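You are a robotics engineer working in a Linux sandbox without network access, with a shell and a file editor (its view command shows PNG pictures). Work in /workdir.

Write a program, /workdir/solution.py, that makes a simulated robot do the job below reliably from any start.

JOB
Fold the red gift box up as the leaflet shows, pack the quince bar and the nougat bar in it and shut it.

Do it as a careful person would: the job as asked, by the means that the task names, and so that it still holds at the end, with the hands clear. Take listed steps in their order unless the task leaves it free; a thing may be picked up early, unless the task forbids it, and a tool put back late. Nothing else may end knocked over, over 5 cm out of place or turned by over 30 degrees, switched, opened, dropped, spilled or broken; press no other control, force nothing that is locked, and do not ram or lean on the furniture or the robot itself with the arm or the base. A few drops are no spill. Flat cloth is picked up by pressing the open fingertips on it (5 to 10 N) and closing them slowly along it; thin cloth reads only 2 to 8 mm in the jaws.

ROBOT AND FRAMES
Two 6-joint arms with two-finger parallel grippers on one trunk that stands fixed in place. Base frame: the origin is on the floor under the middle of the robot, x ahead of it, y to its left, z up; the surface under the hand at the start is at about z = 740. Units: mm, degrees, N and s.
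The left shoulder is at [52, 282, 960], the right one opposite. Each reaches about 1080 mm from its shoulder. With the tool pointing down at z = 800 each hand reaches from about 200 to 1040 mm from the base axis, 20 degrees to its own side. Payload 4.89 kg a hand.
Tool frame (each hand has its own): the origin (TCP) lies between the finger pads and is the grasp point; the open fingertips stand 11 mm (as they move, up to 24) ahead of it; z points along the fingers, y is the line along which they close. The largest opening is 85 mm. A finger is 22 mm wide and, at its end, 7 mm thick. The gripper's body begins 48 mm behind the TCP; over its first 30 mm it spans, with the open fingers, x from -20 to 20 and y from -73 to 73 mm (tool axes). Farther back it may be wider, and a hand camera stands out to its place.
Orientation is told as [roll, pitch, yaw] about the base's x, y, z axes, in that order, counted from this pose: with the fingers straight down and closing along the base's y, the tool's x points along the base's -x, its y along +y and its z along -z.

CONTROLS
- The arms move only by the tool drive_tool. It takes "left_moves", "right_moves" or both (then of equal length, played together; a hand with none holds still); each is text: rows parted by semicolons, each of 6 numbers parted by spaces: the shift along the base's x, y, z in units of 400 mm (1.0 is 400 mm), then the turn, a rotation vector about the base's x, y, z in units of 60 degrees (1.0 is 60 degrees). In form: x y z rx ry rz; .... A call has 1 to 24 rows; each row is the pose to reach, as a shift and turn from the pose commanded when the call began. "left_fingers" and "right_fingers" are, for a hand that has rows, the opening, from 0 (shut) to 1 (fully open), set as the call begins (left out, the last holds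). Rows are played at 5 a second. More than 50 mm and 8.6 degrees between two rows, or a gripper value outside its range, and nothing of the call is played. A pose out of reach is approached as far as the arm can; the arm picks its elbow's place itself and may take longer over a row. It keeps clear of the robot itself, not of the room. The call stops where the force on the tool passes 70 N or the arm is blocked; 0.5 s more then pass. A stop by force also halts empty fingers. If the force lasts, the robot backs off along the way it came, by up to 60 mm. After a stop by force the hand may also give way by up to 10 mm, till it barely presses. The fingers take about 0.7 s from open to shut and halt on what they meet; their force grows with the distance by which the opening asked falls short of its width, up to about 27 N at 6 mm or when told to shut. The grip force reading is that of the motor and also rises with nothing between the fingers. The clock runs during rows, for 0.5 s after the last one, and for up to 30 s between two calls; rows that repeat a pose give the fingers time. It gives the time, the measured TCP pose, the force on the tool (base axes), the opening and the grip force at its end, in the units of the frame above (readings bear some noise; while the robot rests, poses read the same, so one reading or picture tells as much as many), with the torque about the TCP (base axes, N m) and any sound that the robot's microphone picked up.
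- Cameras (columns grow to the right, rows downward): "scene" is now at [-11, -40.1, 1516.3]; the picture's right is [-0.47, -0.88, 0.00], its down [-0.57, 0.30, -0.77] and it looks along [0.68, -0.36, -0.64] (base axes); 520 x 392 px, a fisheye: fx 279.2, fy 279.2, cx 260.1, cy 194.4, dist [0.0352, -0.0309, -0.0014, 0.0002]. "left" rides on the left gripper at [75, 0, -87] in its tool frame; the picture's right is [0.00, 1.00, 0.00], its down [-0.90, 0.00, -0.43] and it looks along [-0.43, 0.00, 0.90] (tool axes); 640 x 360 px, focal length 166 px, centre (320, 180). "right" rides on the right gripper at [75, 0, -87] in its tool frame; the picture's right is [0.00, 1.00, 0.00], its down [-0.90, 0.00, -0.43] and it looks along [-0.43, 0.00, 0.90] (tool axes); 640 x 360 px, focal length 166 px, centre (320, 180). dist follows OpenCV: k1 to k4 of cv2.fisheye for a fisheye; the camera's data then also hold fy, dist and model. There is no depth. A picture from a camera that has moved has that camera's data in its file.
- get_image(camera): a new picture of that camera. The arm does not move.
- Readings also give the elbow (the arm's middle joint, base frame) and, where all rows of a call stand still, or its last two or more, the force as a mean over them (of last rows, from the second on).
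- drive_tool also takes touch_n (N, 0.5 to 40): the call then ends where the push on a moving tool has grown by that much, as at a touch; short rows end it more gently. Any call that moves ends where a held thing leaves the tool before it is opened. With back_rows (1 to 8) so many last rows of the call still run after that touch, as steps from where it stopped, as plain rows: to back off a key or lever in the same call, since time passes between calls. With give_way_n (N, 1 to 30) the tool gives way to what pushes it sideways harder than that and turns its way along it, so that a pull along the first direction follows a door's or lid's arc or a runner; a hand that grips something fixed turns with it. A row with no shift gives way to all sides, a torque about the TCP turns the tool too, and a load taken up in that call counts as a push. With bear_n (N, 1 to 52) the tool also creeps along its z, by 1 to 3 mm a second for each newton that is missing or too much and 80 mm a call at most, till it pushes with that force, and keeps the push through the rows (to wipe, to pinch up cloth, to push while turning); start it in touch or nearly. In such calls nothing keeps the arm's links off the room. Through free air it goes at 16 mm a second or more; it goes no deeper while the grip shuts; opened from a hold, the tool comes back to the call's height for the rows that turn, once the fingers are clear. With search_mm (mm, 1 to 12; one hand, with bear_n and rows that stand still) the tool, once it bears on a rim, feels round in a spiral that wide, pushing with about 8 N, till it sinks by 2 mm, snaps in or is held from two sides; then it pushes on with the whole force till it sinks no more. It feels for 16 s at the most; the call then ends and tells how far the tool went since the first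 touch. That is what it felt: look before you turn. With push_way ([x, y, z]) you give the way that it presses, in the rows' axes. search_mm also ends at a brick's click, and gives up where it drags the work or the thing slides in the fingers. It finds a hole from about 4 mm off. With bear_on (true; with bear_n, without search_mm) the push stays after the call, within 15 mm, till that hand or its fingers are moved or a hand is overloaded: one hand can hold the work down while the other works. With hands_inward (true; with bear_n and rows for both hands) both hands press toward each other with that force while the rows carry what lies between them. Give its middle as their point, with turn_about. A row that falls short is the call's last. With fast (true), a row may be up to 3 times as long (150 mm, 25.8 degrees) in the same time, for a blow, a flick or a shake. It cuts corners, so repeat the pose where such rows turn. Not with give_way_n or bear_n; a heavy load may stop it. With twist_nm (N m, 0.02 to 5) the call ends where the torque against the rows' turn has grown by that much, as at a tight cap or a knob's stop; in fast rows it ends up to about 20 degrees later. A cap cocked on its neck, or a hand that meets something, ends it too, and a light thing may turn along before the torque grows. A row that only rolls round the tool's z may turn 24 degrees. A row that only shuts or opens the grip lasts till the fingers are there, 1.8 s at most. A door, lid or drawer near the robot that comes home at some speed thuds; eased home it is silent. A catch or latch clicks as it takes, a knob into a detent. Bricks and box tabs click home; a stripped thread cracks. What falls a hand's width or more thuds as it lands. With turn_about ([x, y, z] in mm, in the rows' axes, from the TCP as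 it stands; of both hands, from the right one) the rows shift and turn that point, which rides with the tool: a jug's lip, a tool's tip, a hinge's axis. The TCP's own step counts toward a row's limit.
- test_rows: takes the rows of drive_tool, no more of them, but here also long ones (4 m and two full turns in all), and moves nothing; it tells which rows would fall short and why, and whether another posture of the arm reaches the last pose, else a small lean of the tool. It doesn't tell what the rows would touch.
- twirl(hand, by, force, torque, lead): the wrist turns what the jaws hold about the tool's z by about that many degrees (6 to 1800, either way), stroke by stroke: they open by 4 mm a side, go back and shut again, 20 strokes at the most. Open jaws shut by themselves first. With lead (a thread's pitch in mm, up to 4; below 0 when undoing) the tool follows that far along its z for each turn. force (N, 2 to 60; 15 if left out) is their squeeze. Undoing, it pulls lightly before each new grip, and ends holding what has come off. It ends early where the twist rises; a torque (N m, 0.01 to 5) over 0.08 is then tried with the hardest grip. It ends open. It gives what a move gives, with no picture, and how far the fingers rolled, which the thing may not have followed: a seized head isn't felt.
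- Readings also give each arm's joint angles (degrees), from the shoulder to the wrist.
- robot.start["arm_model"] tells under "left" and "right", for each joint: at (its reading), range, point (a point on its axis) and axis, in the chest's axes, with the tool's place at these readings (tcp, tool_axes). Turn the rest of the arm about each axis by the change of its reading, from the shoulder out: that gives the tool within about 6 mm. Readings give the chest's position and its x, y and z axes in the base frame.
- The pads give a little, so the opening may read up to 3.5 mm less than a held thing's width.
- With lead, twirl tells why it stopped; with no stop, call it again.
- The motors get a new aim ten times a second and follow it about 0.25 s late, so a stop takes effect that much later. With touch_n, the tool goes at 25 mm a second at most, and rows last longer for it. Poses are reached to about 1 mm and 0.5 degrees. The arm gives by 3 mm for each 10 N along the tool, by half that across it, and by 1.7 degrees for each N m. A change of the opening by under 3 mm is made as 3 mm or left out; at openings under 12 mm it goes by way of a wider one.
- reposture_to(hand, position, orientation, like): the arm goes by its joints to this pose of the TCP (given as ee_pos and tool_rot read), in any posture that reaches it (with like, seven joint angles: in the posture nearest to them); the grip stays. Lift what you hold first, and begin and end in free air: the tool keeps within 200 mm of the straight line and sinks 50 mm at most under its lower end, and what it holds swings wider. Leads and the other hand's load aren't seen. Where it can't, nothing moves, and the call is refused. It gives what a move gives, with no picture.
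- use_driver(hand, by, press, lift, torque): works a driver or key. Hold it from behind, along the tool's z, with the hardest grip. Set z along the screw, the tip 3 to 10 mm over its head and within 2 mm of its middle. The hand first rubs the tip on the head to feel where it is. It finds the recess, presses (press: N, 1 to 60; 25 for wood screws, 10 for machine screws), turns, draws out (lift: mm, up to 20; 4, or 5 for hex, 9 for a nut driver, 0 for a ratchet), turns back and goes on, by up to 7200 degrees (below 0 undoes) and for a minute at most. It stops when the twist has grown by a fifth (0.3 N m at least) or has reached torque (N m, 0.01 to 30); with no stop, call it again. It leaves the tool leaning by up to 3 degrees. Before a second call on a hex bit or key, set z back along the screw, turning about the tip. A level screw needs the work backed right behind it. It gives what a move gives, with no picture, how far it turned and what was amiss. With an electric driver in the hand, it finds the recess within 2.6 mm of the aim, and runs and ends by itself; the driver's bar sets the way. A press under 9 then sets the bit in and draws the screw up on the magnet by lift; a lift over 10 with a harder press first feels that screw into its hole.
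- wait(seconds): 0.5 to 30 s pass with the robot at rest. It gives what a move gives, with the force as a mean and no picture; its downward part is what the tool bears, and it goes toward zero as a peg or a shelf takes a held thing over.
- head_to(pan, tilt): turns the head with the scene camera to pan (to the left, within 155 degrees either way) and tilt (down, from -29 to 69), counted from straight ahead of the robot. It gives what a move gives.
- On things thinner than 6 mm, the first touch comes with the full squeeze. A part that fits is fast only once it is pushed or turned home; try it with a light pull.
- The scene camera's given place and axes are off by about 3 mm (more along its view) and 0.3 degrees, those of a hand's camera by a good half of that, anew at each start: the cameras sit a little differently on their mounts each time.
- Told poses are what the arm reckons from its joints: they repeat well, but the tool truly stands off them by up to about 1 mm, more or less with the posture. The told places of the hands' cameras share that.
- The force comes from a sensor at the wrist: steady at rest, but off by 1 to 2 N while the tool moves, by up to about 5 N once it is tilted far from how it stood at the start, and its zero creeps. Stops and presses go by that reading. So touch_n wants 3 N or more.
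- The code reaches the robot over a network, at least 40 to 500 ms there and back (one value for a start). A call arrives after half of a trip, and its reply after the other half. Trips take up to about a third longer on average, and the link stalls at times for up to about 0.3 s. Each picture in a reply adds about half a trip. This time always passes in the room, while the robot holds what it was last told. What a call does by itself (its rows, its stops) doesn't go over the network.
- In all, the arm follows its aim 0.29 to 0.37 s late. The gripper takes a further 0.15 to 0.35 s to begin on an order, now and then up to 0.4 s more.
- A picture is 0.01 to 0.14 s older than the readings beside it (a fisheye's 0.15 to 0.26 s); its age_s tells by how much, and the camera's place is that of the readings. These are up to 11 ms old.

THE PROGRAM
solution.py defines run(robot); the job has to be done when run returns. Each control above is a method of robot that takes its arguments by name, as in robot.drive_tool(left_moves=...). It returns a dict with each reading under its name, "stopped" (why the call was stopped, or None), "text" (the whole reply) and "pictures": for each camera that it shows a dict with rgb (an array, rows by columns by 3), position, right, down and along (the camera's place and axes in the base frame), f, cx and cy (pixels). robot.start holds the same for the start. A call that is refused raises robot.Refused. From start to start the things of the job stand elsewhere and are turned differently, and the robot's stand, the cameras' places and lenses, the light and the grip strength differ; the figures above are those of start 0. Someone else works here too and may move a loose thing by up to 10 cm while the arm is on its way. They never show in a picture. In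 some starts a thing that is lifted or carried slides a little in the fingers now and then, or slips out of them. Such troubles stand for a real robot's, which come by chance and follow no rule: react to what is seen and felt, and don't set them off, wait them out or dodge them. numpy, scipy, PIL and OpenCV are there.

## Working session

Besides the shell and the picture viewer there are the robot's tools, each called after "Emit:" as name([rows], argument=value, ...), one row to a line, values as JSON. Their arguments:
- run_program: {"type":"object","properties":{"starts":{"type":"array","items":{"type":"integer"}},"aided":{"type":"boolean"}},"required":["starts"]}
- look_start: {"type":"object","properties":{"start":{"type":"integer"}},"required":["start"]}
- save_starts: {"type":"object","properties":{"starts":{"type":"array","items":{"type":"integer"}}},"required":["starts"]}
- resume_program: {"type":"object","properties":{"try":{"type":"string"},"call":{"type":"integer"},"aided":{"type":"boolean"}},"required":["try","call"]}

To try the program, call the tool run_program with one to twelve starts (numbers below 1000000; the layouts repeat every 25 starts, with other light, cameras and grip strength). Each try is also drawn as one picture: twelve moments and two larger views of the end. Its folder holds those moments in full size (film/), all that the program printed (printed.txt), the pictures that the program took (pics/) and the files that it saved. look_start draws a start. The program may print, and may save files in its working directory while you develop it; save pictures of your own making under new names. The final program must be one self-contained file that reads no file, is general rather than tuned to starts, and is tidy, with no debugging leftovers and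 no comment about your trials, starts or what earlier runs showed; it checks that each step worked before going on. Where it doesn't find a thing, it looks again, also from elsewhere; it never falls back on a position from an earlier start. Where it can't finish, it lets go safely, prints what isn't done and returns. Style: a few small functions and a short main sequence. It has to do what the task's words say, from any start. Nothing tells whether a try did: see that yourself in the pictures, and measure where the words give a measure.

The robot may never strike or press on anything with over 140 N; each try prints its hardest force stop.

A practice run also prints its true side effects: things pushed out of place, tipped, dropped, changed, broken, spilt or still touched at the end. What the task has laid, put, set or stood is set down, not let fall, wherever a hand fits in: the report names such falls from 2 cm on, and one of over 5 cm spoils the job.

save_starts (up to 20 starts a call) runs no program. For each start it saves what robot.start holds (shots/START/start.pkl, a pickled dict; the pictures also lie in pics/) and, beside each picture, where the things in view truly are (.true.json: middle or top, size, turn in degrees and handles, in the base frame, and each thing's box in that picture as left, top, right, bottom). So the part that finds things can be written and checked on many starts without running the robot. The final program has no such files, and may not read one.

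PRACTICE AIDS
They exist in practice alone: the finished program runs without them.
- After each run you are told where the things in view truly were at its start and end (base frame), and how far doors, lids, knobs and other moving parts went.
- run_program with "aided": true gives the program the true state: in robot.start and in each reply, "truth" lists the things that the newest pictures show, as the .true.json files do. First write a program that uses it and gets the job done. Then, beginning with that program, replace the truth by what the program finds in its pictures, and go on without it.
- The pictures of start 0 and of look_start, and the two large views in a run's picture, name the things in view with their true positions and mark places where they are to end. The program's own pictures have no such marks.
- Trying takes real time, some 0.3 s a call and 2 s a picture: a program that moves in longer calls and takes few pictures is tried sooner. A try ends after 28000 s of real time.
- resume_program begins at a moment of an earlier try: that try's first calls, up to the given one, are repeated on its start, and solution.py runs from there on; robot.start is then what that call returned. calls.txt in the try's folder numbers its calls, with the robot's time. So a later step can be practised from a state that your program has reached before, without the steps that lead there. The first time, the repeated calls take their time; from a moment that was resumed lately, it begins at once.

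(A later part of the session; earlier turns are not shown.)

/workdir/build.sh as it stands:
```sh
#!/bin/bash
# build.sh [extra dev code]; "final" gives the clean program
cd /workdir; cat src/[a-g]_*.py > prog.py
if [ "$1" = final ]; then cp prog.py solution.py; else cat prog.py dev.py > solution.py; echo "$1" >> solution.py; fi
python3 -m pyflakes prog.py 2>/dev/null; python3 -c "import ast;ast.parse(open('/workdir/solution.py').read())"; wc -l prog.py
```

```bash
cd /workdir && cat src/f_plan.py src/g_steps.py
```

```text
# ---------------------------------------------------------------- where to work

INSET = 60
FOLDED_WALLS = {'front': 90, 'back': 90}
CAGE_POSES = {s: np.array([seat_pose(cage[s], 0, 1) for cage in CAGES]) for s in HANDS}


def apart(a, b):
    """How far two places are apart, in mm; a degree counts as three."""
    gap = np.subtract(a, b)
    return np.hypot(np.linalg.norm(gap[..., :2], axis=-1), 3 * wrap(gap[..., 2]))


def way(start, end):
    return np.linspace(start, (*end[:2], start[2] + wrap(end[2] - start[2])), 9)


def box_leeway(room, places, folds):
    """For each place, the room that the box has: to other things, and against tipping off the table."""
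    frames = frame(places)
    gaps = room.gap(apply(frames, box_outline(folds)[0][::2])).min(-1)
    return np.minimum(gaps, room.inland(apply(frames, vec(0, 0 if folds else 55, 0)[None])[:, 0]) - 45)


def can_slide(room, start, end, folds):
    leeway = box_leeway(room, way(start, end), folds)
    return leeway.min() >= min(8, leeway[0] - 3, leeway[-1] - 3)


def cage_leeway(room, places):
    """For each pair of finger seats and each place of the blank, the room that the hands have."""
    tools = {s: frame(places) @ CAGE_POSES[s][:, None] for s in HANDS}
    uncrossed = (tools[LEFT] - tools[RIGHT])[..., 1, 3] + 40
    return np.min([room.leeway(tools), uncrossed, *(room.inland(tools[s][..., :3, 3]) - 10 for s in HANDS)], 0)


def plan_stroke(room, start, goal):
    """The first stop, and the finger seats for it, on the cheapest chain of straight slides to the goal."""
    random = np.random.default_rng(0)
    line = way(start, goal)
    stops = line[0] + random.random((700, 1)) * (line[-1] - line[0]) + random.normal(0, (60, 60, 10), (700, 3))
    stops = np.vstack([start, goal, stops[box_leeway(room, stops, {}) > 8][:300]])
    at_stops = cage_leeway(room, stops)
    leeway = np.max([np.minimum.outer(row, row) for row in at_stops], 0)
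    lengths, seats = apart(stops[:, None], stops), {}
    for _ in range(1500):
        costs = np.where(leeway > 2, 1 + lengths / 300 + 8 / np.clip(leeway, 2, 25), 0)
        following = dijkstra(costs, indices=1, return_predecessors=True)[1]
        if following[0] < 0:
            break
        i = 0
        while (i, following[i]) in seats:
            i = following[i]
        if i == 1:
            return stops[following[0]], seats[0, following[0]]
        j = following[i]
        along = cage_leeway(room, way(stops[i], stops[j])).min(1) if can_slide(room, stops[i], stops[j], {}) else 0 * X
        leeway[i, j] = leeway[j, i] = along.max()
        seats[i, j] = CAGES[np.minimum(along, 20).argmax()]
    raise Trouble('the hands cannot slide the blank to the edge of the table')


def plan_station(room, box):
    """The place at the table's edge, with the front wall over it, that leaves the most room for both walls."""
    spots = apply(frame(room.edge), grid(both_ways(500, 10), [INSET], [0]))
    places = spots * (1, 1, 0) + room.edge[2] * Z
    moves = [*raise_back(room.edge[2], pose(np.eye(3), -INSET * Y)), *crease_back(room.edge[2], 50, 152),
             *crease_front(0, 140), *take_wall(LEFT)]
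    leeway = np.min([room.leeway_for(moves, places), box_leeway(room, places, {}) - 5,
                     cage_leeway(room, places).max(0)], 0)
    return places[np.argmax(np.minimum(leeway, 24) - .02 * apart(places, box))]


def plan_bench(room, box, holder, moves):
    """The nearest place on the table with room for these moves, to which the holding hand can draw the box."""
    places = box + grid(both_ways(250, 25), both_ways(250, 25), both_ways(50, 10))
    places = places[(box_leeway(room, places, FOLDED_WALLS) > 15) & (room.inland(frame(places)[:, :3, 3]) > 95)]
    merit = np.minimum(room.leeway_for(moves, places), 25) - .03 * apart(places, box)
    for place in places[np.argsort(-merit)]:
        on_the_way = room.leeway_for(take_wall(holder), way(box, place))
        if can_slide(room, box, place, FOLDED_WALLS) and on_the_way.min() > min(0, on_the_way[0] - 3):
            return place
    return box


# ---------------------------------------------------------------- the job

SEEN, SEEN_NEAR, SEEN_EDGE = .06, .15, .2
ANYWHERE = vec(680, 0, 0)
SLACK = vec(2.5, 2.5, 2)


class Job:
    """The hands, and what is known of the work: where the box is and how its creases stand."""

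    def __init__(self, robot):
        self.arms = Arms(robot)
        self.folds, self.bars = {}, {}
        self.place = self.room = self.holder = self.pictures = self.views = None

    def play(self, moves):
        self.arms.play(moves, frame(self.place))

    def overview(self):
        """Pictures of the table with the hands out of the way, the head turned further each time."""
        self.arms.go({s: [pose(lean(0, 0, -X), (400, -s * 520, TABLE + 290))] for s in HANDS})
        for pan in 0, -30, 30:
            self.arms.robot.head_to(pan=pan, tilt=48)
            yield from self.arms.pictures('scene')

    def watch(self):
        free = [s for s in HANDS if s != self.holder]
        self.play([Move({s: [watch(s)] for s in free}, {s: 85 for s in free}, pause=.2)])

    def look(self):
        self.pictures = self.arms.pictures('left', 'right')
        self.views = tinted(self.pictures, red)

    def locate(self, *unsure):
        """Finds the box anew, and tells by how much it stood off its known place."""
        self.look()
        before, outline = self.place, box_outline(self.folds)
        rough, score = fit(self.views, outline, before, 120, 30, 10, 3)
        if score > SEEN:
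            firm = box_outline(self.folds, moving_with([*unsure, 'lid'] if self.folds else []))
            self.place = fit(self.views, firm, rough, 5, 2, 2)[0]
        else:
            rough, score = fit(tinted(self.arms.pictures('scene'), red), outline, before, 250, 60, 14, 3)
            check(score > SEEN / 2, 'the box is not to be seen')
            self.place = rough
        return apart(self.place, before)

    def find(self, *unsure):
        """Looks from the waiting places until the box stays where it is known to be."""
        for _ in range(4):
            self.watch()
            if self.locate(*unsure) < 25:
                return
        raise Trouble('the box keeps moving')

    def judge(self, options):
        """Takes over those of these crease angles that fit the last look best."""
        box = frame(self.place)
        self.folds.update(max(options, key=lambda folds: contrast(self.views, box_outline({**self.folds, **folds}), box, 4)))

    def measure(self, name, most=130):
        """Looks at the box, and tells the angle at which a crease stands."""
        if self.holder:
            self.watch()
            self.look()
        else:
            self.find(name)
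        self.judge({name: angle} for angle in range(-10, most + 1, 2))
        return self.folds[name]

    def card_share(self, side, spots):
        """At what share of these spots a hand's camera sees card."""
        view, = tinted(self.arms.pictures(HANDS[side]), red)
        return np.mean(sample(*view, apply(frame(self.place), spots)) > .4)

    def check_folded(self, side, flap):
        """Checks that nothing shows where the flap would be if it were not folded."""
        edge = BORDERS[flap][0]
        spots = apply(folding(flap, {**self.folds, flap: 0}), .4 * edge + .6 * edge.mean(0))
        check(self.card_share(side, spots) < .8, 'a flap still stands out')

    def take(self, side):
        if self.holder != side:
            self.release()
            self.find()
            self.holder = side
            self.play(take_wall(side))

    def hold(self, side, moves):
        """Takes the box by its front wall, draws it to where there is room for the moves, and takes it afresh."""
        self.take(side)
        bench = plan_bench(self.room, self.place, side, [*take_wall(side), *moves, *leave_wall(side), *take_wall(-side)])
        if apart(bench, self.place) > 0:
            frames = frame(way(self.place, bench)[1:])
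            self.arms.go({side: list(frames @ on_wall(side)), -side: list(frames @ watch(-side))}, step=20)
            self.place = bench
            self.release()
            self.take(side)
            check(apart(self.place, bench) < 40, 'the box did not follow the hand')

    def release(self):
        if self.holder:
            holder, self.holder = self.holder, None
            self.play(leave_wall(holder))

    def back_off(self):
        """Opens the hands and draws them out of whatever they are in."""
        self.holder = None
        moves = [Move({}, {s: np.clip(self.arms.width(s) + 6, 45, 85) for s in HANDS}, pause=.6)]
        for side in HANDS:
            out = self.arms.aim[side] @ pose(np.eye(3), -70 * Z)
            moves.append(Move({side: [out, shifted(out, max(0, TABLE + 200 - out[2, 3]) * Z)]}, step=20, pause=.4))
        for move in moves:
            with suppress(Trouble, self.arms.robot.Refused):
                self.arms.play([move])
        self.arms.take_bearings()


def search_bar(picture, bar):
    return fit(tinted([picture], bar.tint), bar_outline(bar, BOARD), ANYWHERE, 420, 90, 8, 8)


def survey(job):
    """Finds the blank, the bars, the table's edge and everything that is in the way."""
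    for picture in job.overview():
        job.place, score = fit(tinted([picture], red), box_outline({}), ANYWHERE, 350, 180, 18, 3)
        edge, edge_score = find_edge([picture], job.place)
        places, scores = zip(*(search_bar(picture, bar) for bar in BARS))
        if min(score, *scores) > SEEN and edge_score > SEEN_EDGE:
            job.bars, job.room = dict(zip(BARS, places)), Room(picture, job.place, edge, places)
            return
    raise Trouble('the blank, the bars or the edge of the table are not to be seen')


def watch_blank(job):
    """Looks at the blank, however it is turned, from the robot's side, and at the table's edge with it."""
    for _ in range(4):
        middle = (frame(job.place) @ (0, 40, 0, 1))[:2]
        job.arms.play([Move({s: [watch(s)] for s in HANDS}, {s: 85 for s in HANDS}, pause=.2)], frame((*middle, -100)))
        if job.locate() < 40:
            break
    edge, score = find_edge(job.pictures, job.place, job.room.edge[2])
    if score > SEEN_EDGE:
        job.room.edge = edge


def slide(job, stop, cage):
    """Stands a shut finger of each hand in a corner of the blank's outline, and carries the blank along."""
    def seats(place, height, out):
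        return {s: [frame(place) @ seat_pose(cage[s], height, out)] for s in HANDS}

    job.arms.go(seats(job.place, 60, 1), {s: 0 for s in HANDS}, pause=.2)
    if job.locate() > 15:
        return
    job.arms.go(seats(job.place, 7, 1), step=25)
    job.arms.go(seats(job.place, -3.5, 1), step=4)
    job.arms.go(seats(job.place, -3.5, 0), step=6)
    beyond = stop + np.clip(way(job.place, stop)[-1] - job.place, -SLACK, SLACK)
    frames = frame(way(job.place, beyond)[1:])
    job.arms.go({s: list(frames @ seat_pose(cage[s], -3.5)) for s in HANDS}, step=14, pause=.2)
    job.place = stop
    job.arms.go({s: seats(beyond, -3.5, .3)[s] + seats(stop, 70, .6)[s] for s in HANDS})


def slide_to_edge(job):
    """Brings the blank to the table's edge; returns that edge in the box frame."""
    watch_blank(job)
    station = plan_station(job.room, job.place)
    for _ in range(9):
        edge = frame(job.room.edge)
        station = station * (1, 1, 0) + job.room.edge[2] * Z + edge[:3, 1] * (INSET - (station - edge[:3, 3]) @ edge[:3, 1])
        along, across, _ = (job.place - station) @ edge[:3, :3]
        if abs(along) < 12 and abs(across) < 4.5 and abs(wrap(job.place[2] - station[2])) < 2.5:
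            return np.linalg.inv(frame(job.place)) @ edge
        slide(job, *plan_stroke(job.room, job.place, station))
        watch_blank(job)
    raise Trouble('the blank does not follow the fingers')


def start_back_wall(job):
    if job.folds and job.measure('back') > 35:
        return
    job.folds.clear()
    edge = slide_to_edge(job)
    job.folds['back'] = 50
    job.play(raise_back(job.place[2], edge))
    check(job.measure('back') > 35, 'the back wall does not come up')


def crease_wall(job, name, ends, enough):
    """Bends a wall over, further each time, till it stays at an angle that is enough."""
    for end in ends:
        now = job.measure(name) if name in job.folds else 0
        if now >= enough:
            return
        job.folds[name] = 88
        job.play(crease_back(job.place[2], now, end) if name == 'back' else crease_front(now, end))
    check(job.measure(name) >= enough - 8, f'the {name} wall does not stay up')


def fold_ears(job, side):
    ears = ('back ear', side), ('front ear', side)
    moves = [*fold_ear(side, 1, 152), *fold_ear(side, -1, 145), view_ears(side)]
    job.hold(-side, moves)
    job.folds.update(dict.fromkeys([*ears, 'front'], 90))
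    job.play(moves)
    for ear in ears:
        job.check_folded(side, ear)
    job.measure('back')


def fold_side(job, side):
    """Folds a side wall over the ears; it is locked once both of its tabs have clicked."""
    outer, inner = ('outer', side), ('inner', side)
    job.hold(-side, [*right_back(side), *raise_side(side), *tuck_side(side), *squeeze_side(side)])
    for _ in range(3):
        if job.measure('back') >= 87:
            break
        job.play(right_back(side))
    if inner in job.folds:
        job.judge({outer: a, inner: b} for a, b in product(range(0, 91, 6), range(0, 181, 15)))
    bent = job.folds.get(inner, 0)
    job.folds.update({outer: 90, inner: 180})
    job.play(above_side(side) if bent > 150 else [*(catch_side if bent > 45 else raise_side)(side), *tuck_side(side)])
    job.play(squeeze_side(side))
    gripped = job.arms.width(side)
    job.play(above_side(side))
    for depth in 10, 14, 18:
        if job.arms.clicks < 2 and gripped > 3:
            job.play(press_side(side, depth))
    check(job.arms.clicks >= 2, 'the tabs of a side wall did not click home')
    job.arms.clicks = 0


def see_bar(job, bar, guess, floor, span):
    views = tinted(job.arms.pictures('right'), bar.tint)
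    place, score = fit(views, bar_outline(bar, floor), guess, span, min(span, 90), 3 if span < 30 else 7, 8)
    return place if score > SEEN_NEAR else None


def see_in_slot(job, bar, floor):
    """How far the bar lies from its place in the box, along and across; None if it is not there."""
    slot = (frame(job.place) @ (bar.slot, 1, 0, 1))[:3] * (1, 1, 0) + (job.place[2] + 90) * Z
    seen = see_bar(job, bar, slot, floor, 24)
    return seen if seen is None else (seen - slot) @ frame(slot)[:3, :3]


def hover(job, bar):
    """Brings the right hand over the bar, and returns the height of what the bar lies on."""
    for _ in range(5):
        place = job.bars[bar]
        floor = BOARD if job.room.distance('low', place[None])[0] < 0 else 0
        options = place + np.outer((0, 180), Z)
        hovers = frame(options) @ over_bar(bar, 100)
        rolls = posture(RIGHT, hovers)[0][:, 5] - posture(RIGHT, job.arms.aim[RIGHT])[0][5]
        best = np.argmax(np.minimum(job.room.leeway({RIGHT: hovers}), 20) - .05 * np.abs(rolls))
        job.arms.go({RIGHT: [hovers[best]]}, {RIGHT: 85}, pause=.2)
        seen = see_bar(job, bar, options[best], floor, 140)
        if seen is None:
            job.bars[bar] = max((search_bar(picture, bar) for picture in job.overview()), key=lambda found: found[1])[0]
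            raise Trouble(f'the {bar.name} is not where it was')
        seen[2] = options[best][2] + wrap(seen[2] - options[best][2], 180)
        job.bars[bar] = seen
        if apart(seen, options[best]) < 12:
            return floor
    raise Trouble(f'the {bar.name} keeps moving')


def carry(job, bar, floor):
    """Takes the bar to the box and sets it down; it is looked for next where it left the hand."""
    def check_grip():
        if job.arms.width(RIGHT) < bar.width - 5.5:
            job.bars[bar] = vec(*job.arms.let_go[RIGHT][:2, 3], job.bars[bar][2])
            raise Trouble(f'the {bar.name} is not in the hand')

    job.arms.let_go = job.arms.aim
    job.arms.play(take_bar(bar, floor), frame(job.bars[bar]))
    check_grip()
    job.play(bring_bar(bar))
    check_grip()
    off = see_in_slot(job, bar, CARRY_HEIGHT - GRIP_HEIGHT)
    job.play(put_bar(bar, off[0] if off is not None and abs(off[0]) > 3 else 0))


def make_room(job, moves):
    """Stands the box where there is room for moves in which no hand holds it."""
    job.hold(LEFT, [*leave_wall(LEFT), *moves])
    job.release()


def pack(job, bar):
    job.find()
    job.play([aside(LEFT), Move({RIGHT: [gate(130)]})])
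    floor = hover(job, bar)
    try:
        carry(job, bar, floor)
    except Trouble:
        if bar.width - 5.5 < job.arms.width(RIGHT) < bar.width + 3:
            job.arms.go({RIGHT: [shifted(job.arms.aim[RIGHT], 50 * Z), frame(job.place) @ gate(130)]})
            job.arms.play(set_bar_down(bar, floor), frame(job.bars[bar]))
        raise
    check(see_in_slot(job, bar, CARD) is not None, f'the {bar.name} is not in the box')


def fold_tuck_flap(job):
    job.hold(RIGHT, [*fold_tuck(LEFT), *fold_wing(LEFT)])
    job.folds['tuck'] = 60
    job.play([*fold_tuck(LEFT), home(LEFT)])
    job.check_folded(LEFT, 'tuck')


def fold_lid_wing(job, side):
    job.hold(-side, fold_wing(side))
    job.folds['wing', side] = 92
    job.play(fold_wing(side))
    job.check_folded(side, ('wing', side))


def close_lid(job):
    job.find()
    job.folds.update({'lid': 90, 'tuck': 90})
    job.play(shut_lid())
    job.find()
    for side in HANDS:
        over_far_rim = grid([-side * 80], both_ways(45, 5), [75])
        check(job.card_share(side, over_far_rim) < .15, 'the lid does not stay shut')


STEPS = [('find the things', survey),
         ('raise the back wall', start_back_wall),
         ('crease the back wall', crease_wall, 'back', (152, 160), 86),
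         ('crease the front wall', crease_wall, 'front', (143, 152), 78),
         *((f'fold the {HANDS[side]} ears in', fold_ears, side) for side in (RIGHT, LEFT)),
         *((f'lock the {HANDS[side]} side wall', fold_side, side) for side in (LEFT, RIGHT)),
         ('place the box for packing', make_room, [aside(LEFT), *put_bar(BARS[0]), *put_bar(BARS[1]), home(RIGHT)]),
         *((f'pack the {bar.name}', pack, bar) for bar in BARS),
         ('fold the tuck flap', fold_tuck_flap),
         *((f'fold the {HANDS[side]} wing', fold_lid_wing, side) for side in (LEFT, RIGHT)),
         ('place the box for shutting', make_room, [*shut_lid()]),
         ('shut the lid', close_lid)]


def carry_out(job, name, step, *arguments):
    """Does a step, afresh after any trouble; tells whether it got done."""
    for _ in range(5):
        try:
            step(job, *arguments)
            return True
        except (Trouble, job.arms.robot.Refused) as trouble:
            print(f'Trying to {name}: {trouble}.')
            job.back_off()
    return False


def run(robot):
    job = Job(robot)
    for index, step in enumerate(STEPS):
        if not carry_out(job, *step):
            print('Not done:', ', '.join(name for name, *_ in STEPS[index:]))
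            return
    print('The box is folded, packed and shut.')
```

```bash
cd /workdir && cat dev.py lg.sh mk.sh mock2.py tp1.py q12.py mont.py; nproc
```

```text
# ======================= dev hooks =======================
import pickle, time as _time
np.set_printoptions(precision=1,suppress=True,linewidth=250)
TRUTH={}; LOG=open('log.txt','w'); STATE={}
def log(*a): print(*a,file=LOG,flush=True)
def _pictures(self,*cams):
    out=[]
    for c in cams:
        r=self.robot.get_image(camera=c); out.append(r['pictures'][c])
        if c!='right' or len(cams)==1: TRUTH.clear()
        TRUTH.update({t['name'].replace('red gift box ',''):t for t in r.get('truth',[])})
    return out
Arms.pictures=_pictures
def true_place():
    b=TRUTH.get('red gift box')
    if not b: return None
    yaw=b['yaw']
    for a,c in(('left inner wall','right inner wall'),):
        if a in TRUTH and c in TRUTH and abs(TRUTH.get('left outer wall',{}).get('now',9))<3 and abs(TRUTH.get('right outer wall',{}).get('now',9))<3:
            d=np.subtract(TRUTH[c]['centre'],TRUTH[a]['centre']); yaw=yaw+wrap(np.degrees(np.arctan2(d[1],d[0]))-yaw,180)
    return vec(*b['centre'][:2],yaw)
def angles(): return ' '.join('%s=%.0f'%(''.join(w[0] for w in n.split()),t['now']) for n,t in sorted(TRUTH.items()) if abs(t.get('now',0))>2.5)
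_look=Job.look
def look(self):
    _look(self)
    if TRUTH and self.folds: TRUTH.update({t['name'].replace('red gift box ',''):t for t in self.arms.robot.get_image(camera='scene').get('truth',[])})
    STATE.setdefault('looks',[]).append((self.arms.reading['time'],dict(self.folds),self.place,{k:{a:b for a,b in v.items() if a in('now','centre','yaw')} for k,v in TRUTH.items()},[{k:v for k,v in p.items() if k!='rgb'} for p in self.pictures],self.holder))
    pickle.dump(STATE['looks'],open('looks.pkl','wb'))
Job.look=look
def report(self,what):
    t=true_place(); sc=contrast(self.views,box_outline(self.folds),frame(self.place),4)
    e=None if t is None else (self.place-t)@frame(t)[:3,:3]
    if e is not None: e[2]=wrap(e[2])
    a=angles(); same=a==STATE.get('a'); STATE['a']=a
    log('  t%d'%self.arms.reading['time'],what,'q%.2f'%sc,'err',e,'' if same else a)
_locate=Job.locate
def locate(self,*u):
    m=_locate(self,*u); report(self,'at %s moved %.0f'%(self.place.round(),m)); return m
Job.locate=locate
_judge=Job.judge
def judge(self,o):
    o=list(o); _judge(self,o); log('    measure',*[(k,self.folds[k]) for k in o[0]])
    if self.holder: report(self,'held')
Job.judge=judge
_fs=Job.card_share
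def card_share(self,*a):
    v=_fs(self,*a); log('    measure share',round(v,2)); return v
Job.card_share=card_share
_send=Arms.send
def send(self,rows,grip):
    try: return _send(self,rows,grip)
    finally:
        extra=[l for l in self.reading['text'].split('\n') if l and 'as much as was asked' not in l and 'so far' not in l and not l.startswith(('left_','right_','time','chest','head','left joints','right joints'))]
        if extra: log('   >>',self.reading['time'],' | '.join(extra)[:230])
Arms.send=send
def traced(name,after=None):
    f=globals()[name]
    def g(*a,**k):
        r=f(*a,**k); log('  ',name,*(after(a,r) if after else [r])); return r
    globals()[name]=g
traced('plan_station'); traced('plan_bench',lambda a,r:[r,'%.0f'%a[0].leeway_for(a[3],r[None])[0]])
traced('plan_stroke',lambda a,r:[r[0].round(),*[v[0] for v in r[1].values()]]); 
traced('see_bar',lambda a,r:[a[1].name,r,[(t['centre'],t['yaw'],t.get('tilt')) for n,t in TRUTH.items() if n==a[1].name],'w',a[0].arms.width(1)])
LAST=None
_co=carry_out
def carry_out(job,name,step,*a):
    idx=[x[0] for x in STEPS].index(name)
    def logged(job,*a):
        log('#%d'%idx,name,'call',NCALL[0])
        try: step(job,*a)
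        except Exception as t: log('TROUBLE',repr(t),'call',NCALL[0]); raise
    ok=_co(job,name,logged,*a)
    if job.room: pickle.dump({k:v for k,v in job.__dict__.items() if k in('folds','place','holder')}|{'room':job.room.__dict__,'bars':[job.bars[b] for b in BARS],'t':job.arms.reading['time']},open('state_%d.pkl'%idx,'wb'))
    return ok and idx!=LAST
NCALL=[0]
class Counting:
    def __init__(s,r): s.r=r; s.start=r.start; s.Refused=r.Refused
    def __getattr__(s,n):
        def f(**k): NCALL[0]+=1; return getattr(s.r,n)(**k)
        return f
_run=run
def run(robot): _run(Counting(robot))
VERBOSE=False
_send2=Arms.send
def send2(self,rows,grip):
    try: return _send2(self,rows,grip)
    finally:
        if VERBOSE:
            r=self.reading; TRUTH.update({t['name'].replace('red gift box ',''):t for t in r.get('truth',[])}); a=angles().split(); old=STATE.get('v',[]); STATE['v']=a
            log('   . t%.0f'%r['time'],'L',np.round(r['left_ft_force']),r['left_gripper_width'],'R',np.round(r['right_ft_force']),r['right_gripper_width'],' '.join(x for x in a if x not in old))
Arms.send=send2
def resumed(robot,folder,step,**over):
    d=pickle.load(open(f'/workdir/runs/{folder}/state_{step}.pkl','rb')); job=Job(robot)
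    job.room=Room.__new__(Room); job.room.__dict__.update(d['room']); job.bars=dict(zip(BARS,d['bars']))
    job.folds,job.place,job.holder=d['folds'],d['place'],d['holder']; job.__dict__.update(over); return job
def run_from(folder,step,**over):
    def run(robot):
        job=resumed(Counting(robot),folder,step,**over)
        for st in STEPS[step+1:]:
            if not carry_out(job,*st): break
    return run
def filmed(job,moves,*cams):
    for m in moves:
        job.play([m]); job.arms.pictures(*cams); t=true_place()
        log('   F',None if t is None else ((t-job.place)@frame(job.place)[:3,:3]),angles_new())
def angles_new():
    a=angles().split(); old=STATE.get('v2',[]); STATE['v2']=a; return ' '.join(x for x in a if x not in old)
#!/bin/bash
# lg.sh RUN START [from-pattern]
f=$(ls -d runs/$1_start$2)/log.txt
awk -v p="${3:-.}" '$0~p{on=1} on' $f | grep -v "plan_stroke" | sed -E 's/; the commanded pose is now the measured one//; s/ +/ /g; s/\[ /[/g; s/\. / /g' | awk '/^ measure/{printf "%s;",$0; next}{print}' | cut -c1-${W:-200}
#!/bin/bash
cd /workdir; python3 mock2.py $(seq 0 2 24) > m1.out 2>&1 & python3 mock2.py $(seq 1 2 23) > m2.out 2>&1; wait
cat m1.out m2.out | grep -v "The box is\|calls" | cut -c1-150 | awk '/^[0-9]+$/{printf "\n%s:",$0; next}{gsub(/ +/," "); gsub(/carry_out>/,""); gsub(/call /,""); gsub(/ \/ /,"/"); printf "%s;",$0}' | grep -v ':$' | cut -c1-500
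# kinematic dry run with perfect fake perception: python3 mock2.py 2 4 ...
import sys,pickle,numpy as np
import prog as S
from prog import *
import tp1
from tr import things
np.set_printoptions(precision=0,suppress=True)
class Fake:
    class Refused(Exception): pass
    def __init__(s,start):
        s.start=dict(start); s.st=dict(start); s.t=0; s.n=0; s.job=None
        s.p={h:pose(Rotation.from_euler('xyz',start[n+'_tool_rot'],degrees=True).as_matrix()*(-1,1,-1),start[n+'_ee_pos']) for h,n in HANDS.items()}
    def head_to(s,**k): pass
    def get_image(s,camera): return {'pictures':{camera:s.start['pictures'][camera]}}
    def drive_tool(s,**a):
        seq={}
        for h,n in HANDS.items():
            rows=np.array([[float(v) for v in r.split()] for r in a[n+'_moves'].split(';')]); T=s.p[h]; assert len(rows)<=24
            seq[h]=pose(Rotation.from_rotvec(rows[:,3:]*60,degrees=True).as_matrix()@T[:3,:3],T[:3,3]+rows[:,:3]*400); A=np.concatenate([T[None],seq[h]])
            assert np.linalg.norm(np.diff(A[:,:3,3],axis=0),axis=1).max()<=50
            assert np.degrees(Rotation.from_matrix(A[1:,:3,:3]@A[:-1,:3,:3].swapaxes(1,2)).magnitude()).max()<=8.6
            s.p[h]=A[-1]; s.st[n+'_ee_pos']=A[-1,:3,3]
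            if n+'_fingers' in a: assert 0<=a[n+'_fingers']<=1; s.st[n+'_gripper_width']=a[n+'_fingers']*85+8*(27<a[n+'_fingers']*85<33)+6*(a[n+'_fingers']==0)
            q=posture(h,A)[0]; dq=np.abs(np.diff(q,axis=0)).max(0)
            if wrap(dq).max()>35 or dq[5]>180: print('   jump',s.where(),n,dq)
        if s.job.room:
            L=s.job.room.leeway(seq)
            if L.min()<LIMIT and "carry" not in s.where().split(">")[-1]:
                k=L.argmin(); print('   call',s.n,s.where(),k+1,'/',len(L),tp1.why(s.job.room,[Move({h:[shifted(seq[h][k],-TABLE*Z)] for h in HANDS})],vec(0,0,0),1)[0][:2])
        s.t+=len(rows)*.2+.8; s.n+=1; s.st.update(time=s.t,text='click' if 'press_side' in s.moving() else '',stopped=None); return dict(s.st)
    def moving(s):
        f=sys._getframe()
        while f:
            if f.f_code.co_name=='play' and 'moves' in f.f_locals: return str(f.f_locals['moves'])
            f=f.f_back
        return ''
    def where(s):
        import traceback; return '>'.join(f.name for f in traceback.extract_stack() if f.filename.endswith('prog.py') and f.name not in('run','play','go','send'))
LIMIT=3
def dry(i,shift=(0,0,0)):
    start=pickle.load(open(f'shots/{i}/start.pkl','rb')); f=Fake(start); room,b=tp1.room_of(i); T=things(i)
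    def survey(job):
        f.job=job; next(job.overview()); job.room=room; job.place=b+shift; job.bars={bar:vec(*T[bar.name]['centre'][:2],T[bar.name]['yaw']) for bar in BARS}
    S.STEPS[0]=('s',survey); S.Job.look=lambda s:0; S.Job.locate=lambda s,*u:0; S.find_edge=lambda *a:(None,0); S.see_bar=lambda job,bar,guess,*a:guess.copy()
    def judge(s,o):
        o=list(o)[0]; n=list(o)[0]; s.folds[n]={'back':50 if s.folds.get('back')==50 else 86,'lid':s.folds.get('lid',0)}.get(n,s.folds.get(n))
    S.Job.judge=judge; S.Job.card_share=lambda *a:0; S.tinted=lambda p,t:[0]
    print(i); S.run(f); print('  calls',f.n,'time',round(f.t))
if __name__=='__main__':
    for i in sys.argv[1:]: dry(int(i))
import sys,time,pickle
exec(''.join(open('src/'+f).read() for f in('a_base.py','b_arms.py','c_vision.py','d_room.py','e_moves.py','f_plan.py')))
np.set_printoptions(precision=0,suppress=True,linewidth=200)
from tr import things
def true_place(T):
    b=T['red gift box']; return vec(*b['centre'][:2],b['yaw'])
def room_of(i):
    P=pickle.load(open(f'shots/{i}/start.pkl','rb'))['pictures']; T=things(i); b=true_place(T); e,q=find_edge([P['scene']],b)
    pic=dict(P['scene']); R=Room(pic,b,e,[vec(*T[bar.name]['centre'][:2],T[bar.name]['yaw']) for bar in BARS])
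    # drop the left gripper's shadow: keep only the largest tall patch
    m=R.maps['tall']<0; cells=R.CORNER+R.CELL*grid(*map(np.arange,R.SHAPE)).reshape(*R.SHAPE,2)
    inl=(cells-e[:2])@frame(e)[:2,1]; m&=inl>400
    l,n=ndimage.label(m); m=l==1+np.argmax([(l==k+1).sum() for k in range(n)]); R.maps['tall']=R.distances(m)
    return R,b
def why(room,moves,place,first=0):
    stops=[{s:watch(s) for s in HANDS}]; idx=[-1]
    for k,move in enumerate(moves):
        for i in range(max(map(len,move.paths.values()),default=0)):
            stops.append({**stops[-1],**{s:path[min(i,len(path)-1)] for s,path in move.paths.items()}}); idx.append(k)
    stops,idx=stops[first:],idx[first:]; out=[]; B={}; low,high=JOINT_RANGES.T
    for s in HANDS:
        q,sp,B[s]=posture(s,frame(place)@np.array([t[s] for t in stops])); tr=(q-low)%360
        for n,a in(('reach',sp[:,None]),('joint',3*((high-low)/2-abs(wrap(q-(high+low)/2)))),('gap',room.gap(B[s])-BALL_RADII),('lid',(np.linalg.norm(np.maximum(np.abs(apply(np.linalg.inv(frame(place)),B[s])-56*Y)-(110,10,224),0),axis=-1)-BALL_RADII)[:,6:]+(0 if np.any(place) else 999)),('table',(np.maximum(B[s][...,2]-TABLE,-room.inland(B[s]))-BALL_RADII)[:,4:])):
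            i,j=np.unravel_index(a.argmin(),a.shape); out.append((round(a.min()),HANDS[s][0]+n+str(j),idx[i]))
    a=np.linalg.norm(B[1][:,:,None]-B[-1][:,None],axis=-1)-(BALL_RADII+BALL_MARGINS)-(BALL_RADII+BALL_MARGINS)[:,None]; i,j,k=np.unravel_index(a.argmin(),a.shape); out.append((round(a.min()),'pair%d-%d'%(j,k),idx[i]))
    return sorted(out)[:3]
if __name__=='__main__':
  for i in range(25):
    R,b=room_of(i); t0=time.time(); st=plan_station(R,b); SM=[*raise_back(R.edge[2],pose(np.eye(3),-INSET*Y)),*crease_back(R.edge[2],50,152),*crease_front(0,140),*take_wall(LEFT)]
    out=[i,b,'st',st,why(R,SM,st)[0]]; p=b; t0=time.time()
    try:
        for k in range(5):
            stop,cage=plan_stroke(R,p,st); out+=['->',stop,''.join(cage[s][0][0]+'%+d'%(cage[s][1]*cage[s][2]) for s in HANDS),'%.0f'%cage_leeway(R,way(p,stop)).min(1).max()]; p=stop
            if apart(stop,st)<1: break
    except Trouble as e: out.append(e)
    print(*out,round(time.time()-t0,1))
from prog import *
import pickle,tp1
np.set_printoptions(precision=0,suppress=True,linewidth=200)
def room(run,i):
    d=pickle.load(open(f'runs/{run}/state_{i}.pkl','rb')); r=Room.__new__(Room); r.__dict__.update(d['room']); return r
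if __name__=='__main__':
  R=room('041_start64',8)
  for p in (680,166,-126),(715,119,-136),(699,181,-117),(680,186,-117),(722,178,-104):
    print(p,[tp1.why(R,[Move({1:[gate(130)]}),*bring_bar(b),*put_bar(b)],vec(*p))[0] for b in BARS])
  R=room('041_start58',6); print(tp1.why(R,[*take_wall(-1),*raise_side(1),*tuck_side(1),*squeeze_side(1)],vec(745,233,-126)),tp1.why(R,[*take_wall(-1),*right_back(1),*leave_wall(-1),*take_wall(1)],vec(745,233,-126)))
  R=room('041_start59',1)
  for p in (758,157,-29),(730,180,-45),(710,200,-60),(700,220,-80),(690,240,-100):
    p=vec(*p); L=cage_leeway(R,p[None])[:,0]; k=np.argsort(-L)[:2]
    print(p,box_leeway(R,p[None],{}),[(L[i].round(),[v for v in CAGES[i].values()],tp1.why(R,[Move({s:[CAGE_POSES[s][i]] for s in HANDS})],p,1)[0][:2]) for i in k])
import sys,glob,cv2,numpy as np
# usage: mont.py run pattern cols scale [x0 x1 y0 y1] 
run=sorted(glob.glob(f'runs/{sys.argv[1]}*'))[-1]; fs=sorted(glob.glob(f'{run}/pics/{sys.argv[2]}.png'))
fs=[f for f in fs if '/000_' not in f]
cols=int(sys.argv[3]); sc=float(sys.argv[4]); ims=[]
if len(sys.argv)>9: fs=eval('fs['+sys.argv[9]+']')
for f in fs:
    im=cv2.imread(f)
    if len(sys.argv)>8: x0,x1,y0,y1=map(int,sys.argv[5:9]); im=im[y0:y1,x0:x1]
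    im=cv2.resize(im,None,fx=sc,fy=sc,interpolation=cv2.INTER_CUBIC); cv2.putText(im,f.split('/')[-1][:-4],(3,14),0,.5,(255,255,0),1); ims.append(im)
H=max(i.shape[0] for i in ims);W=max(i.shape[1] for i in ims)
ims=[cv2.copyMakeBorder(i,0,H-i.shape[0],0,W-i.shape[1],0) for i in ims]
while len(ims)%cols: ims.append(ims[0]*0)
cv2.imwrite('v/a.png',np.vstack([np.hstack(ims[i:i+cols]) for i in range(0,len(ims),cols)]))
2
```

```bash
cd /workdir && ./build.sh && ./mk.sh; ./lg.sh 041 54 | head -60
```

```text
1258 prog.py

4: 34 crease_wall 8/8 (-1, 'rgap2'); 57 fold_ears>hold>take 8/8 (0, 'pair6-13'); 58 fold_ears>hold>take 1/4 (0, 'pair6-13');
18: 138 fold_side 16/18 (-4, 'rgap6'); 142 fold_side 16/18 (-4, 'rgap6'); 146 fold_side 16/18 (-4, 'rgap6');
5: 20 start_back_wall 8/8 (1, 'rreach0'); 21 start_back_wall 10/10 (2, 'rreach0'); 34 crease_wall 7/8 (-2, 'rgap2'); 35 crease_wall 4/20 (-6, 'rjoint2');
9: 3 start_back_wall>slide_to_edge>slide 10/11 (0, 'lreach0'); 4 start_back_wall>slide_to_edge>slide 1/3 (2, 'lreach0'); 67 fold_ears>hold>take 8/8 (1, 'pair6-13'); 68 fold_ears>hold>take 1/4 (1, 'pair6-13');
#0 find the things call 0
#1 raise the back wall call 3
 t20 at [801 239 -172.] moved 7 q0.35 err [-0.1 -0.3 -0.3] 
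 plan_station [676.6 243.6 -135.2]
 t26 at [802 237 -173.] moved 3 q0.21 err [-0.9 2.5 -0.2] 
 t42 at [722 241 -148.] moved 3 q0.33 err [-0.5 0.6 -0.2] 
 t48 at [724 241 -149.] moved 3 q0.23 err [-2.5 1.8 -0.2] 
 t62 at [684 247 -135.] moved 8 q0.32 err [-0.9 1.3 -0.1] 
 >> 100.3 stopped in row 2 (left hand): the held thing left the tool
 t109 at [678 282 -125.] moved 47 q0.15 err [-1.9 1.3 0.7] bw=28 rbe=41
 t112 at [678 282 -125.] moved 1 q0.15 err [-2.1 1.3 0.5] 
 measure ('back', 28);TROUBLE Trouble('the back wall does not come up') call 50
#1 raise the back wall call 52
 t120 at [679 282 -125.] moved 1 q0.25 err [-2.1 1.8 0.4] 
 measure ('back', 28); t124 at [679 281 -125.] moved 1 q0.16 err [-1.2 2.4 0.2] 
 plan_station [678 244.6 -135.1]
 t130 at [677 283 -125.] moved 3 q0.14 err [-2.3 -0.4 0.6] 
 t144 at [679 237 -136.] moved 8 q0.20 err [-0.5 -4.2 0.4] 
 t151 at [681 238 -136.] moved 2 q0.14 err [-2.1 -3.7 0.1] 
 t165 at [679 245 -135.] moved 1 q0.20 err [-0.6 -4.4 0.2] bw=28 rbe=40
 t214 at [686 242 -137.] moved 8 q0.05 err [-2.3 -7.2 -1.4] bw=22 fw=15 rbe=28
 measure ('back', 0);TROUBLE Trouble('the back wall does not come up') call 98
#1 raise the back wall call 100
 t221 at [690 237 -134.] moved 10 q0.14 err [-2.2 -0.4 1 ] 
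 measure ('back', 0); t226 at [689 237 -135.] moved 3 q0.21 err [-1.2 -1.3 0.1] fw=15 rbe=28
 plan_station [674.3 241.4 -135.2]
 t232 at [689 237 -135.] moved 1 q0.15 err [-1.8 -1.1 -0.1] bw=22 rbe=28
 t245 at [681 246 -136.] moved 8 q0.20 err [-1.4 -1.2 0.4] bw=22 fw=15 rbe=29
 t291 at [695 235 -136.] moved 17 q0.05 err [-1.9 -6.4 -1.4] bw=21 fw=16 rbe=28
 measure ('back', 0);TROUBLE Trouble('the back wall does not come up') call 135
#1 raise the back wall call 137
 t298 at [698 231 -134.] moved 9 q0.16 err [-1.4 -1.3 0.9] 
 measure ('back', 0); t303 at [699 231 -134.] moved 3 q0.22 err [-1.8 -1 -0 ] fw=16 rbe=28
 plan_station [677.4 244.1 -135.1]
 t309 at [699 231 -135.] moved 0 q0.16 err [-2 -1.2 -0.1] bw=21 rbe=28
 t323 at [683 248 -136.] moved 7 q0.20 err [-0.1 -2.1 0.3] bw=22 fw=16 rbe=30
 t369 at [701 233 -134.] moved 24 q0.07 err [-1.3 -0.1 0.5] bw=21 fw=16 rbe=28
 measure ('back', 0);TROUBLE Trouble('the back wall does not come up') call 172
#1 raise the back wall call 174
 t377 at [697 238 -133.] moved 8 q0.10 err [-1.7 -6.4 2.3] 
 measure ('back', 0); t381 at [700 234 -135.] moved 8 q0.21 err [-1 -1.2 0.3] 
 plan_station [670.9 238.1 -135.2]
 t387 at [701 235 -135.] moved 2 q0.15 err [-2.8 -0.8 -0.3] bw=21 rbe=28
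 t402 at [681 244 -135.] moved 11 q0.20 err [-1.6 -0.8 0 ] bw=22 fw=16 rbe=29
 t448 at [698 227 -134.] moved 24 q0.07 err [-1.1 0.1 0.6] bw=21 fw=16 rbe=28
 measure ('back', 0);TROUBLE Trouble('the back wall does not come up') call 209
```

```bash
cd /workdir && ./lg.sh 041 55 | head -50; sed -n 25,50p runs/041_start54/calls.txt | cut -c1-200
```

```text
#0 find the things call 0
#1 raise the back wall call 3
 t20 at [773 217 -46.] moved 10 q0.36 err [-2.3 -0.6 -0 ] 
 plan_station [657 139.8 -90.5]
 t27 at [775 216 -45.] moved 3 q0.21 err [-0.6 0 0.7] 
 t42 at [703 157 -82.] moved 13 q0.32 err [-0.8 -2.4 0.1] 
 t48 at [705 157 -81.] moved 2 q0.22 err [-0.4 -0.6 0.6] 
 t61 at [662 141 -92.] moved 6 q0.30 err [-0.5 -3.1 -0.1] 
 t67 at [664 140 -91.] moved 3 q0.22 err [-0.1 -1 0.4] 
 t80 at [656 142 -90.] moved 2 q0.31 err [-0.7 -2.9 -0 ] 
 t126 at [628 165 -80.] moved 48 q0.17 err [-1.2 -2.1 -0.1] rbe=10
 t130 at [628 164 -80.] moved 1 q0.14 err [-0.5 -1.6 0.1] 
 measure ('back', 0);TROUBLE Trouble('the back wall does not come up') call 60
#1 raise the back wall call 62
 t137 at [628 164 -80.] moved 1 q0.25 err [-0.4 -2.3 0.1] 
 measure ('back', 0); t141 at [627 165 -80.] moved 1 q0.30 err [-1.2 -2.5 -0.1] 
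 plan_station [658.4 131.8 -90.1]
 t147 at [629 164 -80.] moved 2 q0.20 err [-0.6 -0.7 0.3] 
 t161 at [654 149 -96.] moved 25 q0.29 err [-0.7 -3.2 -0.2] 
 t166 at [657 149 -96.] moved 3 q0.19 err [-1 -0.6 0.2] 
 t179 at [651 143 -92.] moved 13 q0.29 err [-0.7 -2.9 -0.1] 
 t185 at [652 144 -92.] moved 2 q0.19 err [-1.7 -1.6 0.1] 
 t198 at [652 145 -93.] moved 15 q0.30 err [-0.5 -3.2 -0.2] 
 t203 at [654 144 -92.] moved 3 q0.19 err [-0.4 -1.2 0.3] 
 t217 at [653 144 -92.] moved 14 q0.30 err [-0.4 -2.1 -0.1] 
 t222 at [654 145 -92.] moved 1 q0.18 err [-0.9 -1.2 0.3] 
 t235 at [652 146 -93.] moved 16 q0.29 err [-0.2 -2.8 -0.1] 
 t240 at [654 147 -93.] moved 2 q0.19 err [-1.3 -1.4 0.1] 
 t253 at [652 147 -93.] moved 17 q0.29 err [-1.3 -2.7 -0.2] 
 t259 at [654 148 -92.] moved 2 q0.19 err [-1.7 -1.2 0.1] 
 t272 at [653 148 -93.] moved 18 q0.29 err [-1 -2.4 -0.2] 
 t277 at [654 149 -93.] moved 2 q0.19 err [-2 -1.4 0.2] 
 t291 at [653 149 -93.] moved 19 q0.29 err [-0.9 -2.2 -0.2] rbe=9
 t296 at [654 149 -92.] moved 3 q0.19 err [-1.1 -0.9 0.6] 
 t309 at [653 149 -93.] moved 19 q0.29 err [-1.1 -2.5 -0.2] 
TROUBLE Trouble('the blank does not follow the fingers') call 168
#1 raise the back wall call 170
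 t317 at [653 149 -93.] moved 1 q0.29 err [-0.4 -2.5 -0 ] 
 plan_station [656.3 143.9 -90.6]
 t322 at [654 149 -93.] moved 2 q0.19 err [-1.4 -1.2 0.4] 
 t336 at [657 146 -90.] moved 2 q0.29 err [-0.8 -2.1 -0 ] 
 t379 at [630 144 -88.] moved 28 q0.20 err [-0.5 -3 0.2] rbe=10
 t383 at [629 144 -88.] moved 1 q0.17 err [-0.2 -3.7 0 ] 
 measure ('back', 40);#2 crease the back wall call 205
 t387 at [629 144 -88.] moved 0 q0.27 err [0.1 -3.6 0.1] 
 measure ('back', 40); t432 at [629 143 -89.] moved 1 q0.29 err [1.1 -2.7 0.4] 
 measure ('back', 86);#3 crease the front wall call 225
 t473 at [631 144 -89.] moved 3 q0.32 err [-0.3 -2.1 -0.4] fw=86
 measure ('front', 82);#4 fold the right ears in call 240
 t476 at [631 144 -89.] moved 0 q0.36 err [-0.3 -2.4 -0.3] 
25 59.6 s drive_tool
26 62.8 s drive_tool
27 63.0 s get_image
28 63.2 s get_image
29 69.0 s drive_tool
30 72.5 s drive_tool
31 73.9 s drive_tool
32 76.8 s drive_tool
33 79.4 s drive_tool
34 82.2 s drive_tool
35 87.1 s drive_tool
36 92.0 s drive_tool
37 95.6 s drive_tool
38 99.2 s drive_tool
39 100.3 s drive_tool
40 101.4 s drive_tool
41 104.0 s drive_tool
42 107.0 s drive_tool
43 109.0 s drive_tool
44 109.2 s get_image
45 109.4 s get_image
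46 109.7 s get_image
47 112.9 s drive_tool
48 113.0 s get_image
49 113.2 s get_image
50 113.6 s get_image
```

```bash
cd /workdir && grep -n "plan_stroke" runs/041_start55/log.txt | head -20; grep -n "plan_stroke" runs/041_start54/log.txt | head -4; ls runs/041_start55 runs/041_start55/pics | head -80
```

```text
5:   plan_stroke [694. 152. -84.] front wing
8:   plan_stroke [657. 140. -91.] wing wing
11:   plan_stroke [657. 140. -91.] wing wing
23:   plan_stroke [658. 132. -90.] wing wing
26:   plan_stroke [656. 132. -91.] wing wing
29:   plan_stroke [656. 132. -91.] wing wing
32:   plan_stroke [656. 132. -91.] wing wing
35:   plan_stroke [656. 132. -91.] wing wing
38:   plan_stroke [656. 132. -91.] wing wing
41:   plan_stroke [657. 132. -91.] wing wing
44:   plan_stroke [657. 132. -91.] wing wing
47:   plan_stroke [656. 132. -91.] wing wing
54:   plan_stroke [656. 144. -91.] wing wing
5:   plan_stroke [ 721.  243. -149.] wing front
8:   plan_stroke [ 677.  244. -135.] wing wing
21:   plan_stroke [ 678.  245. -135.] wing wing
24:   plan_stroke [ 678.  245. -135.] wing wing
runs/041_start55:
calls.txt
film
film.png
log.txt
looks.pkl
pics
printed.txt
solution.py
state_0.pkl
state_1.pkl
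state_10.pkl
state_11.pkl
state_12.pkl
state_13.pkl
state_14.pkl
state_15.pkl
state_2.pkl
state_3.pkl
state_4.pkl
state_5.pkl
state_6.pkl
state_7.pkl
state_8.pkl
state_9.pkl

runs/041_start55/pics:
000_left.json
000_left.png
000_right.json
000_right.png
000_scene.json
000_scene.png
003_scene.json
003_scene.png
006_left.json
006_left.png
007_right.json
007_right.png
010_left.json
010_left.png
011_right.json
011_right.png
020_left.json
020_left.png
021_right.json
021_right.png
024_left.json
024_left.png
025_right.json
025_right.png
034_left.json
034_left.png
035_right.json
035_right.png
038_left.json
038_left.png
039_right.json
039_right.png
048_left.json
048_left.png
049_right.json
049_right.png
070_left.json
070_left.png
071_right.json
071_right.png
072_scene.json
072_scene.png
074_left.json
074_left.png
075_right.json
075_right.png
076_scene.json
076_scene.png
080_left.json
080_left.png
081_right.json
081_right.png
083_scene.json
```

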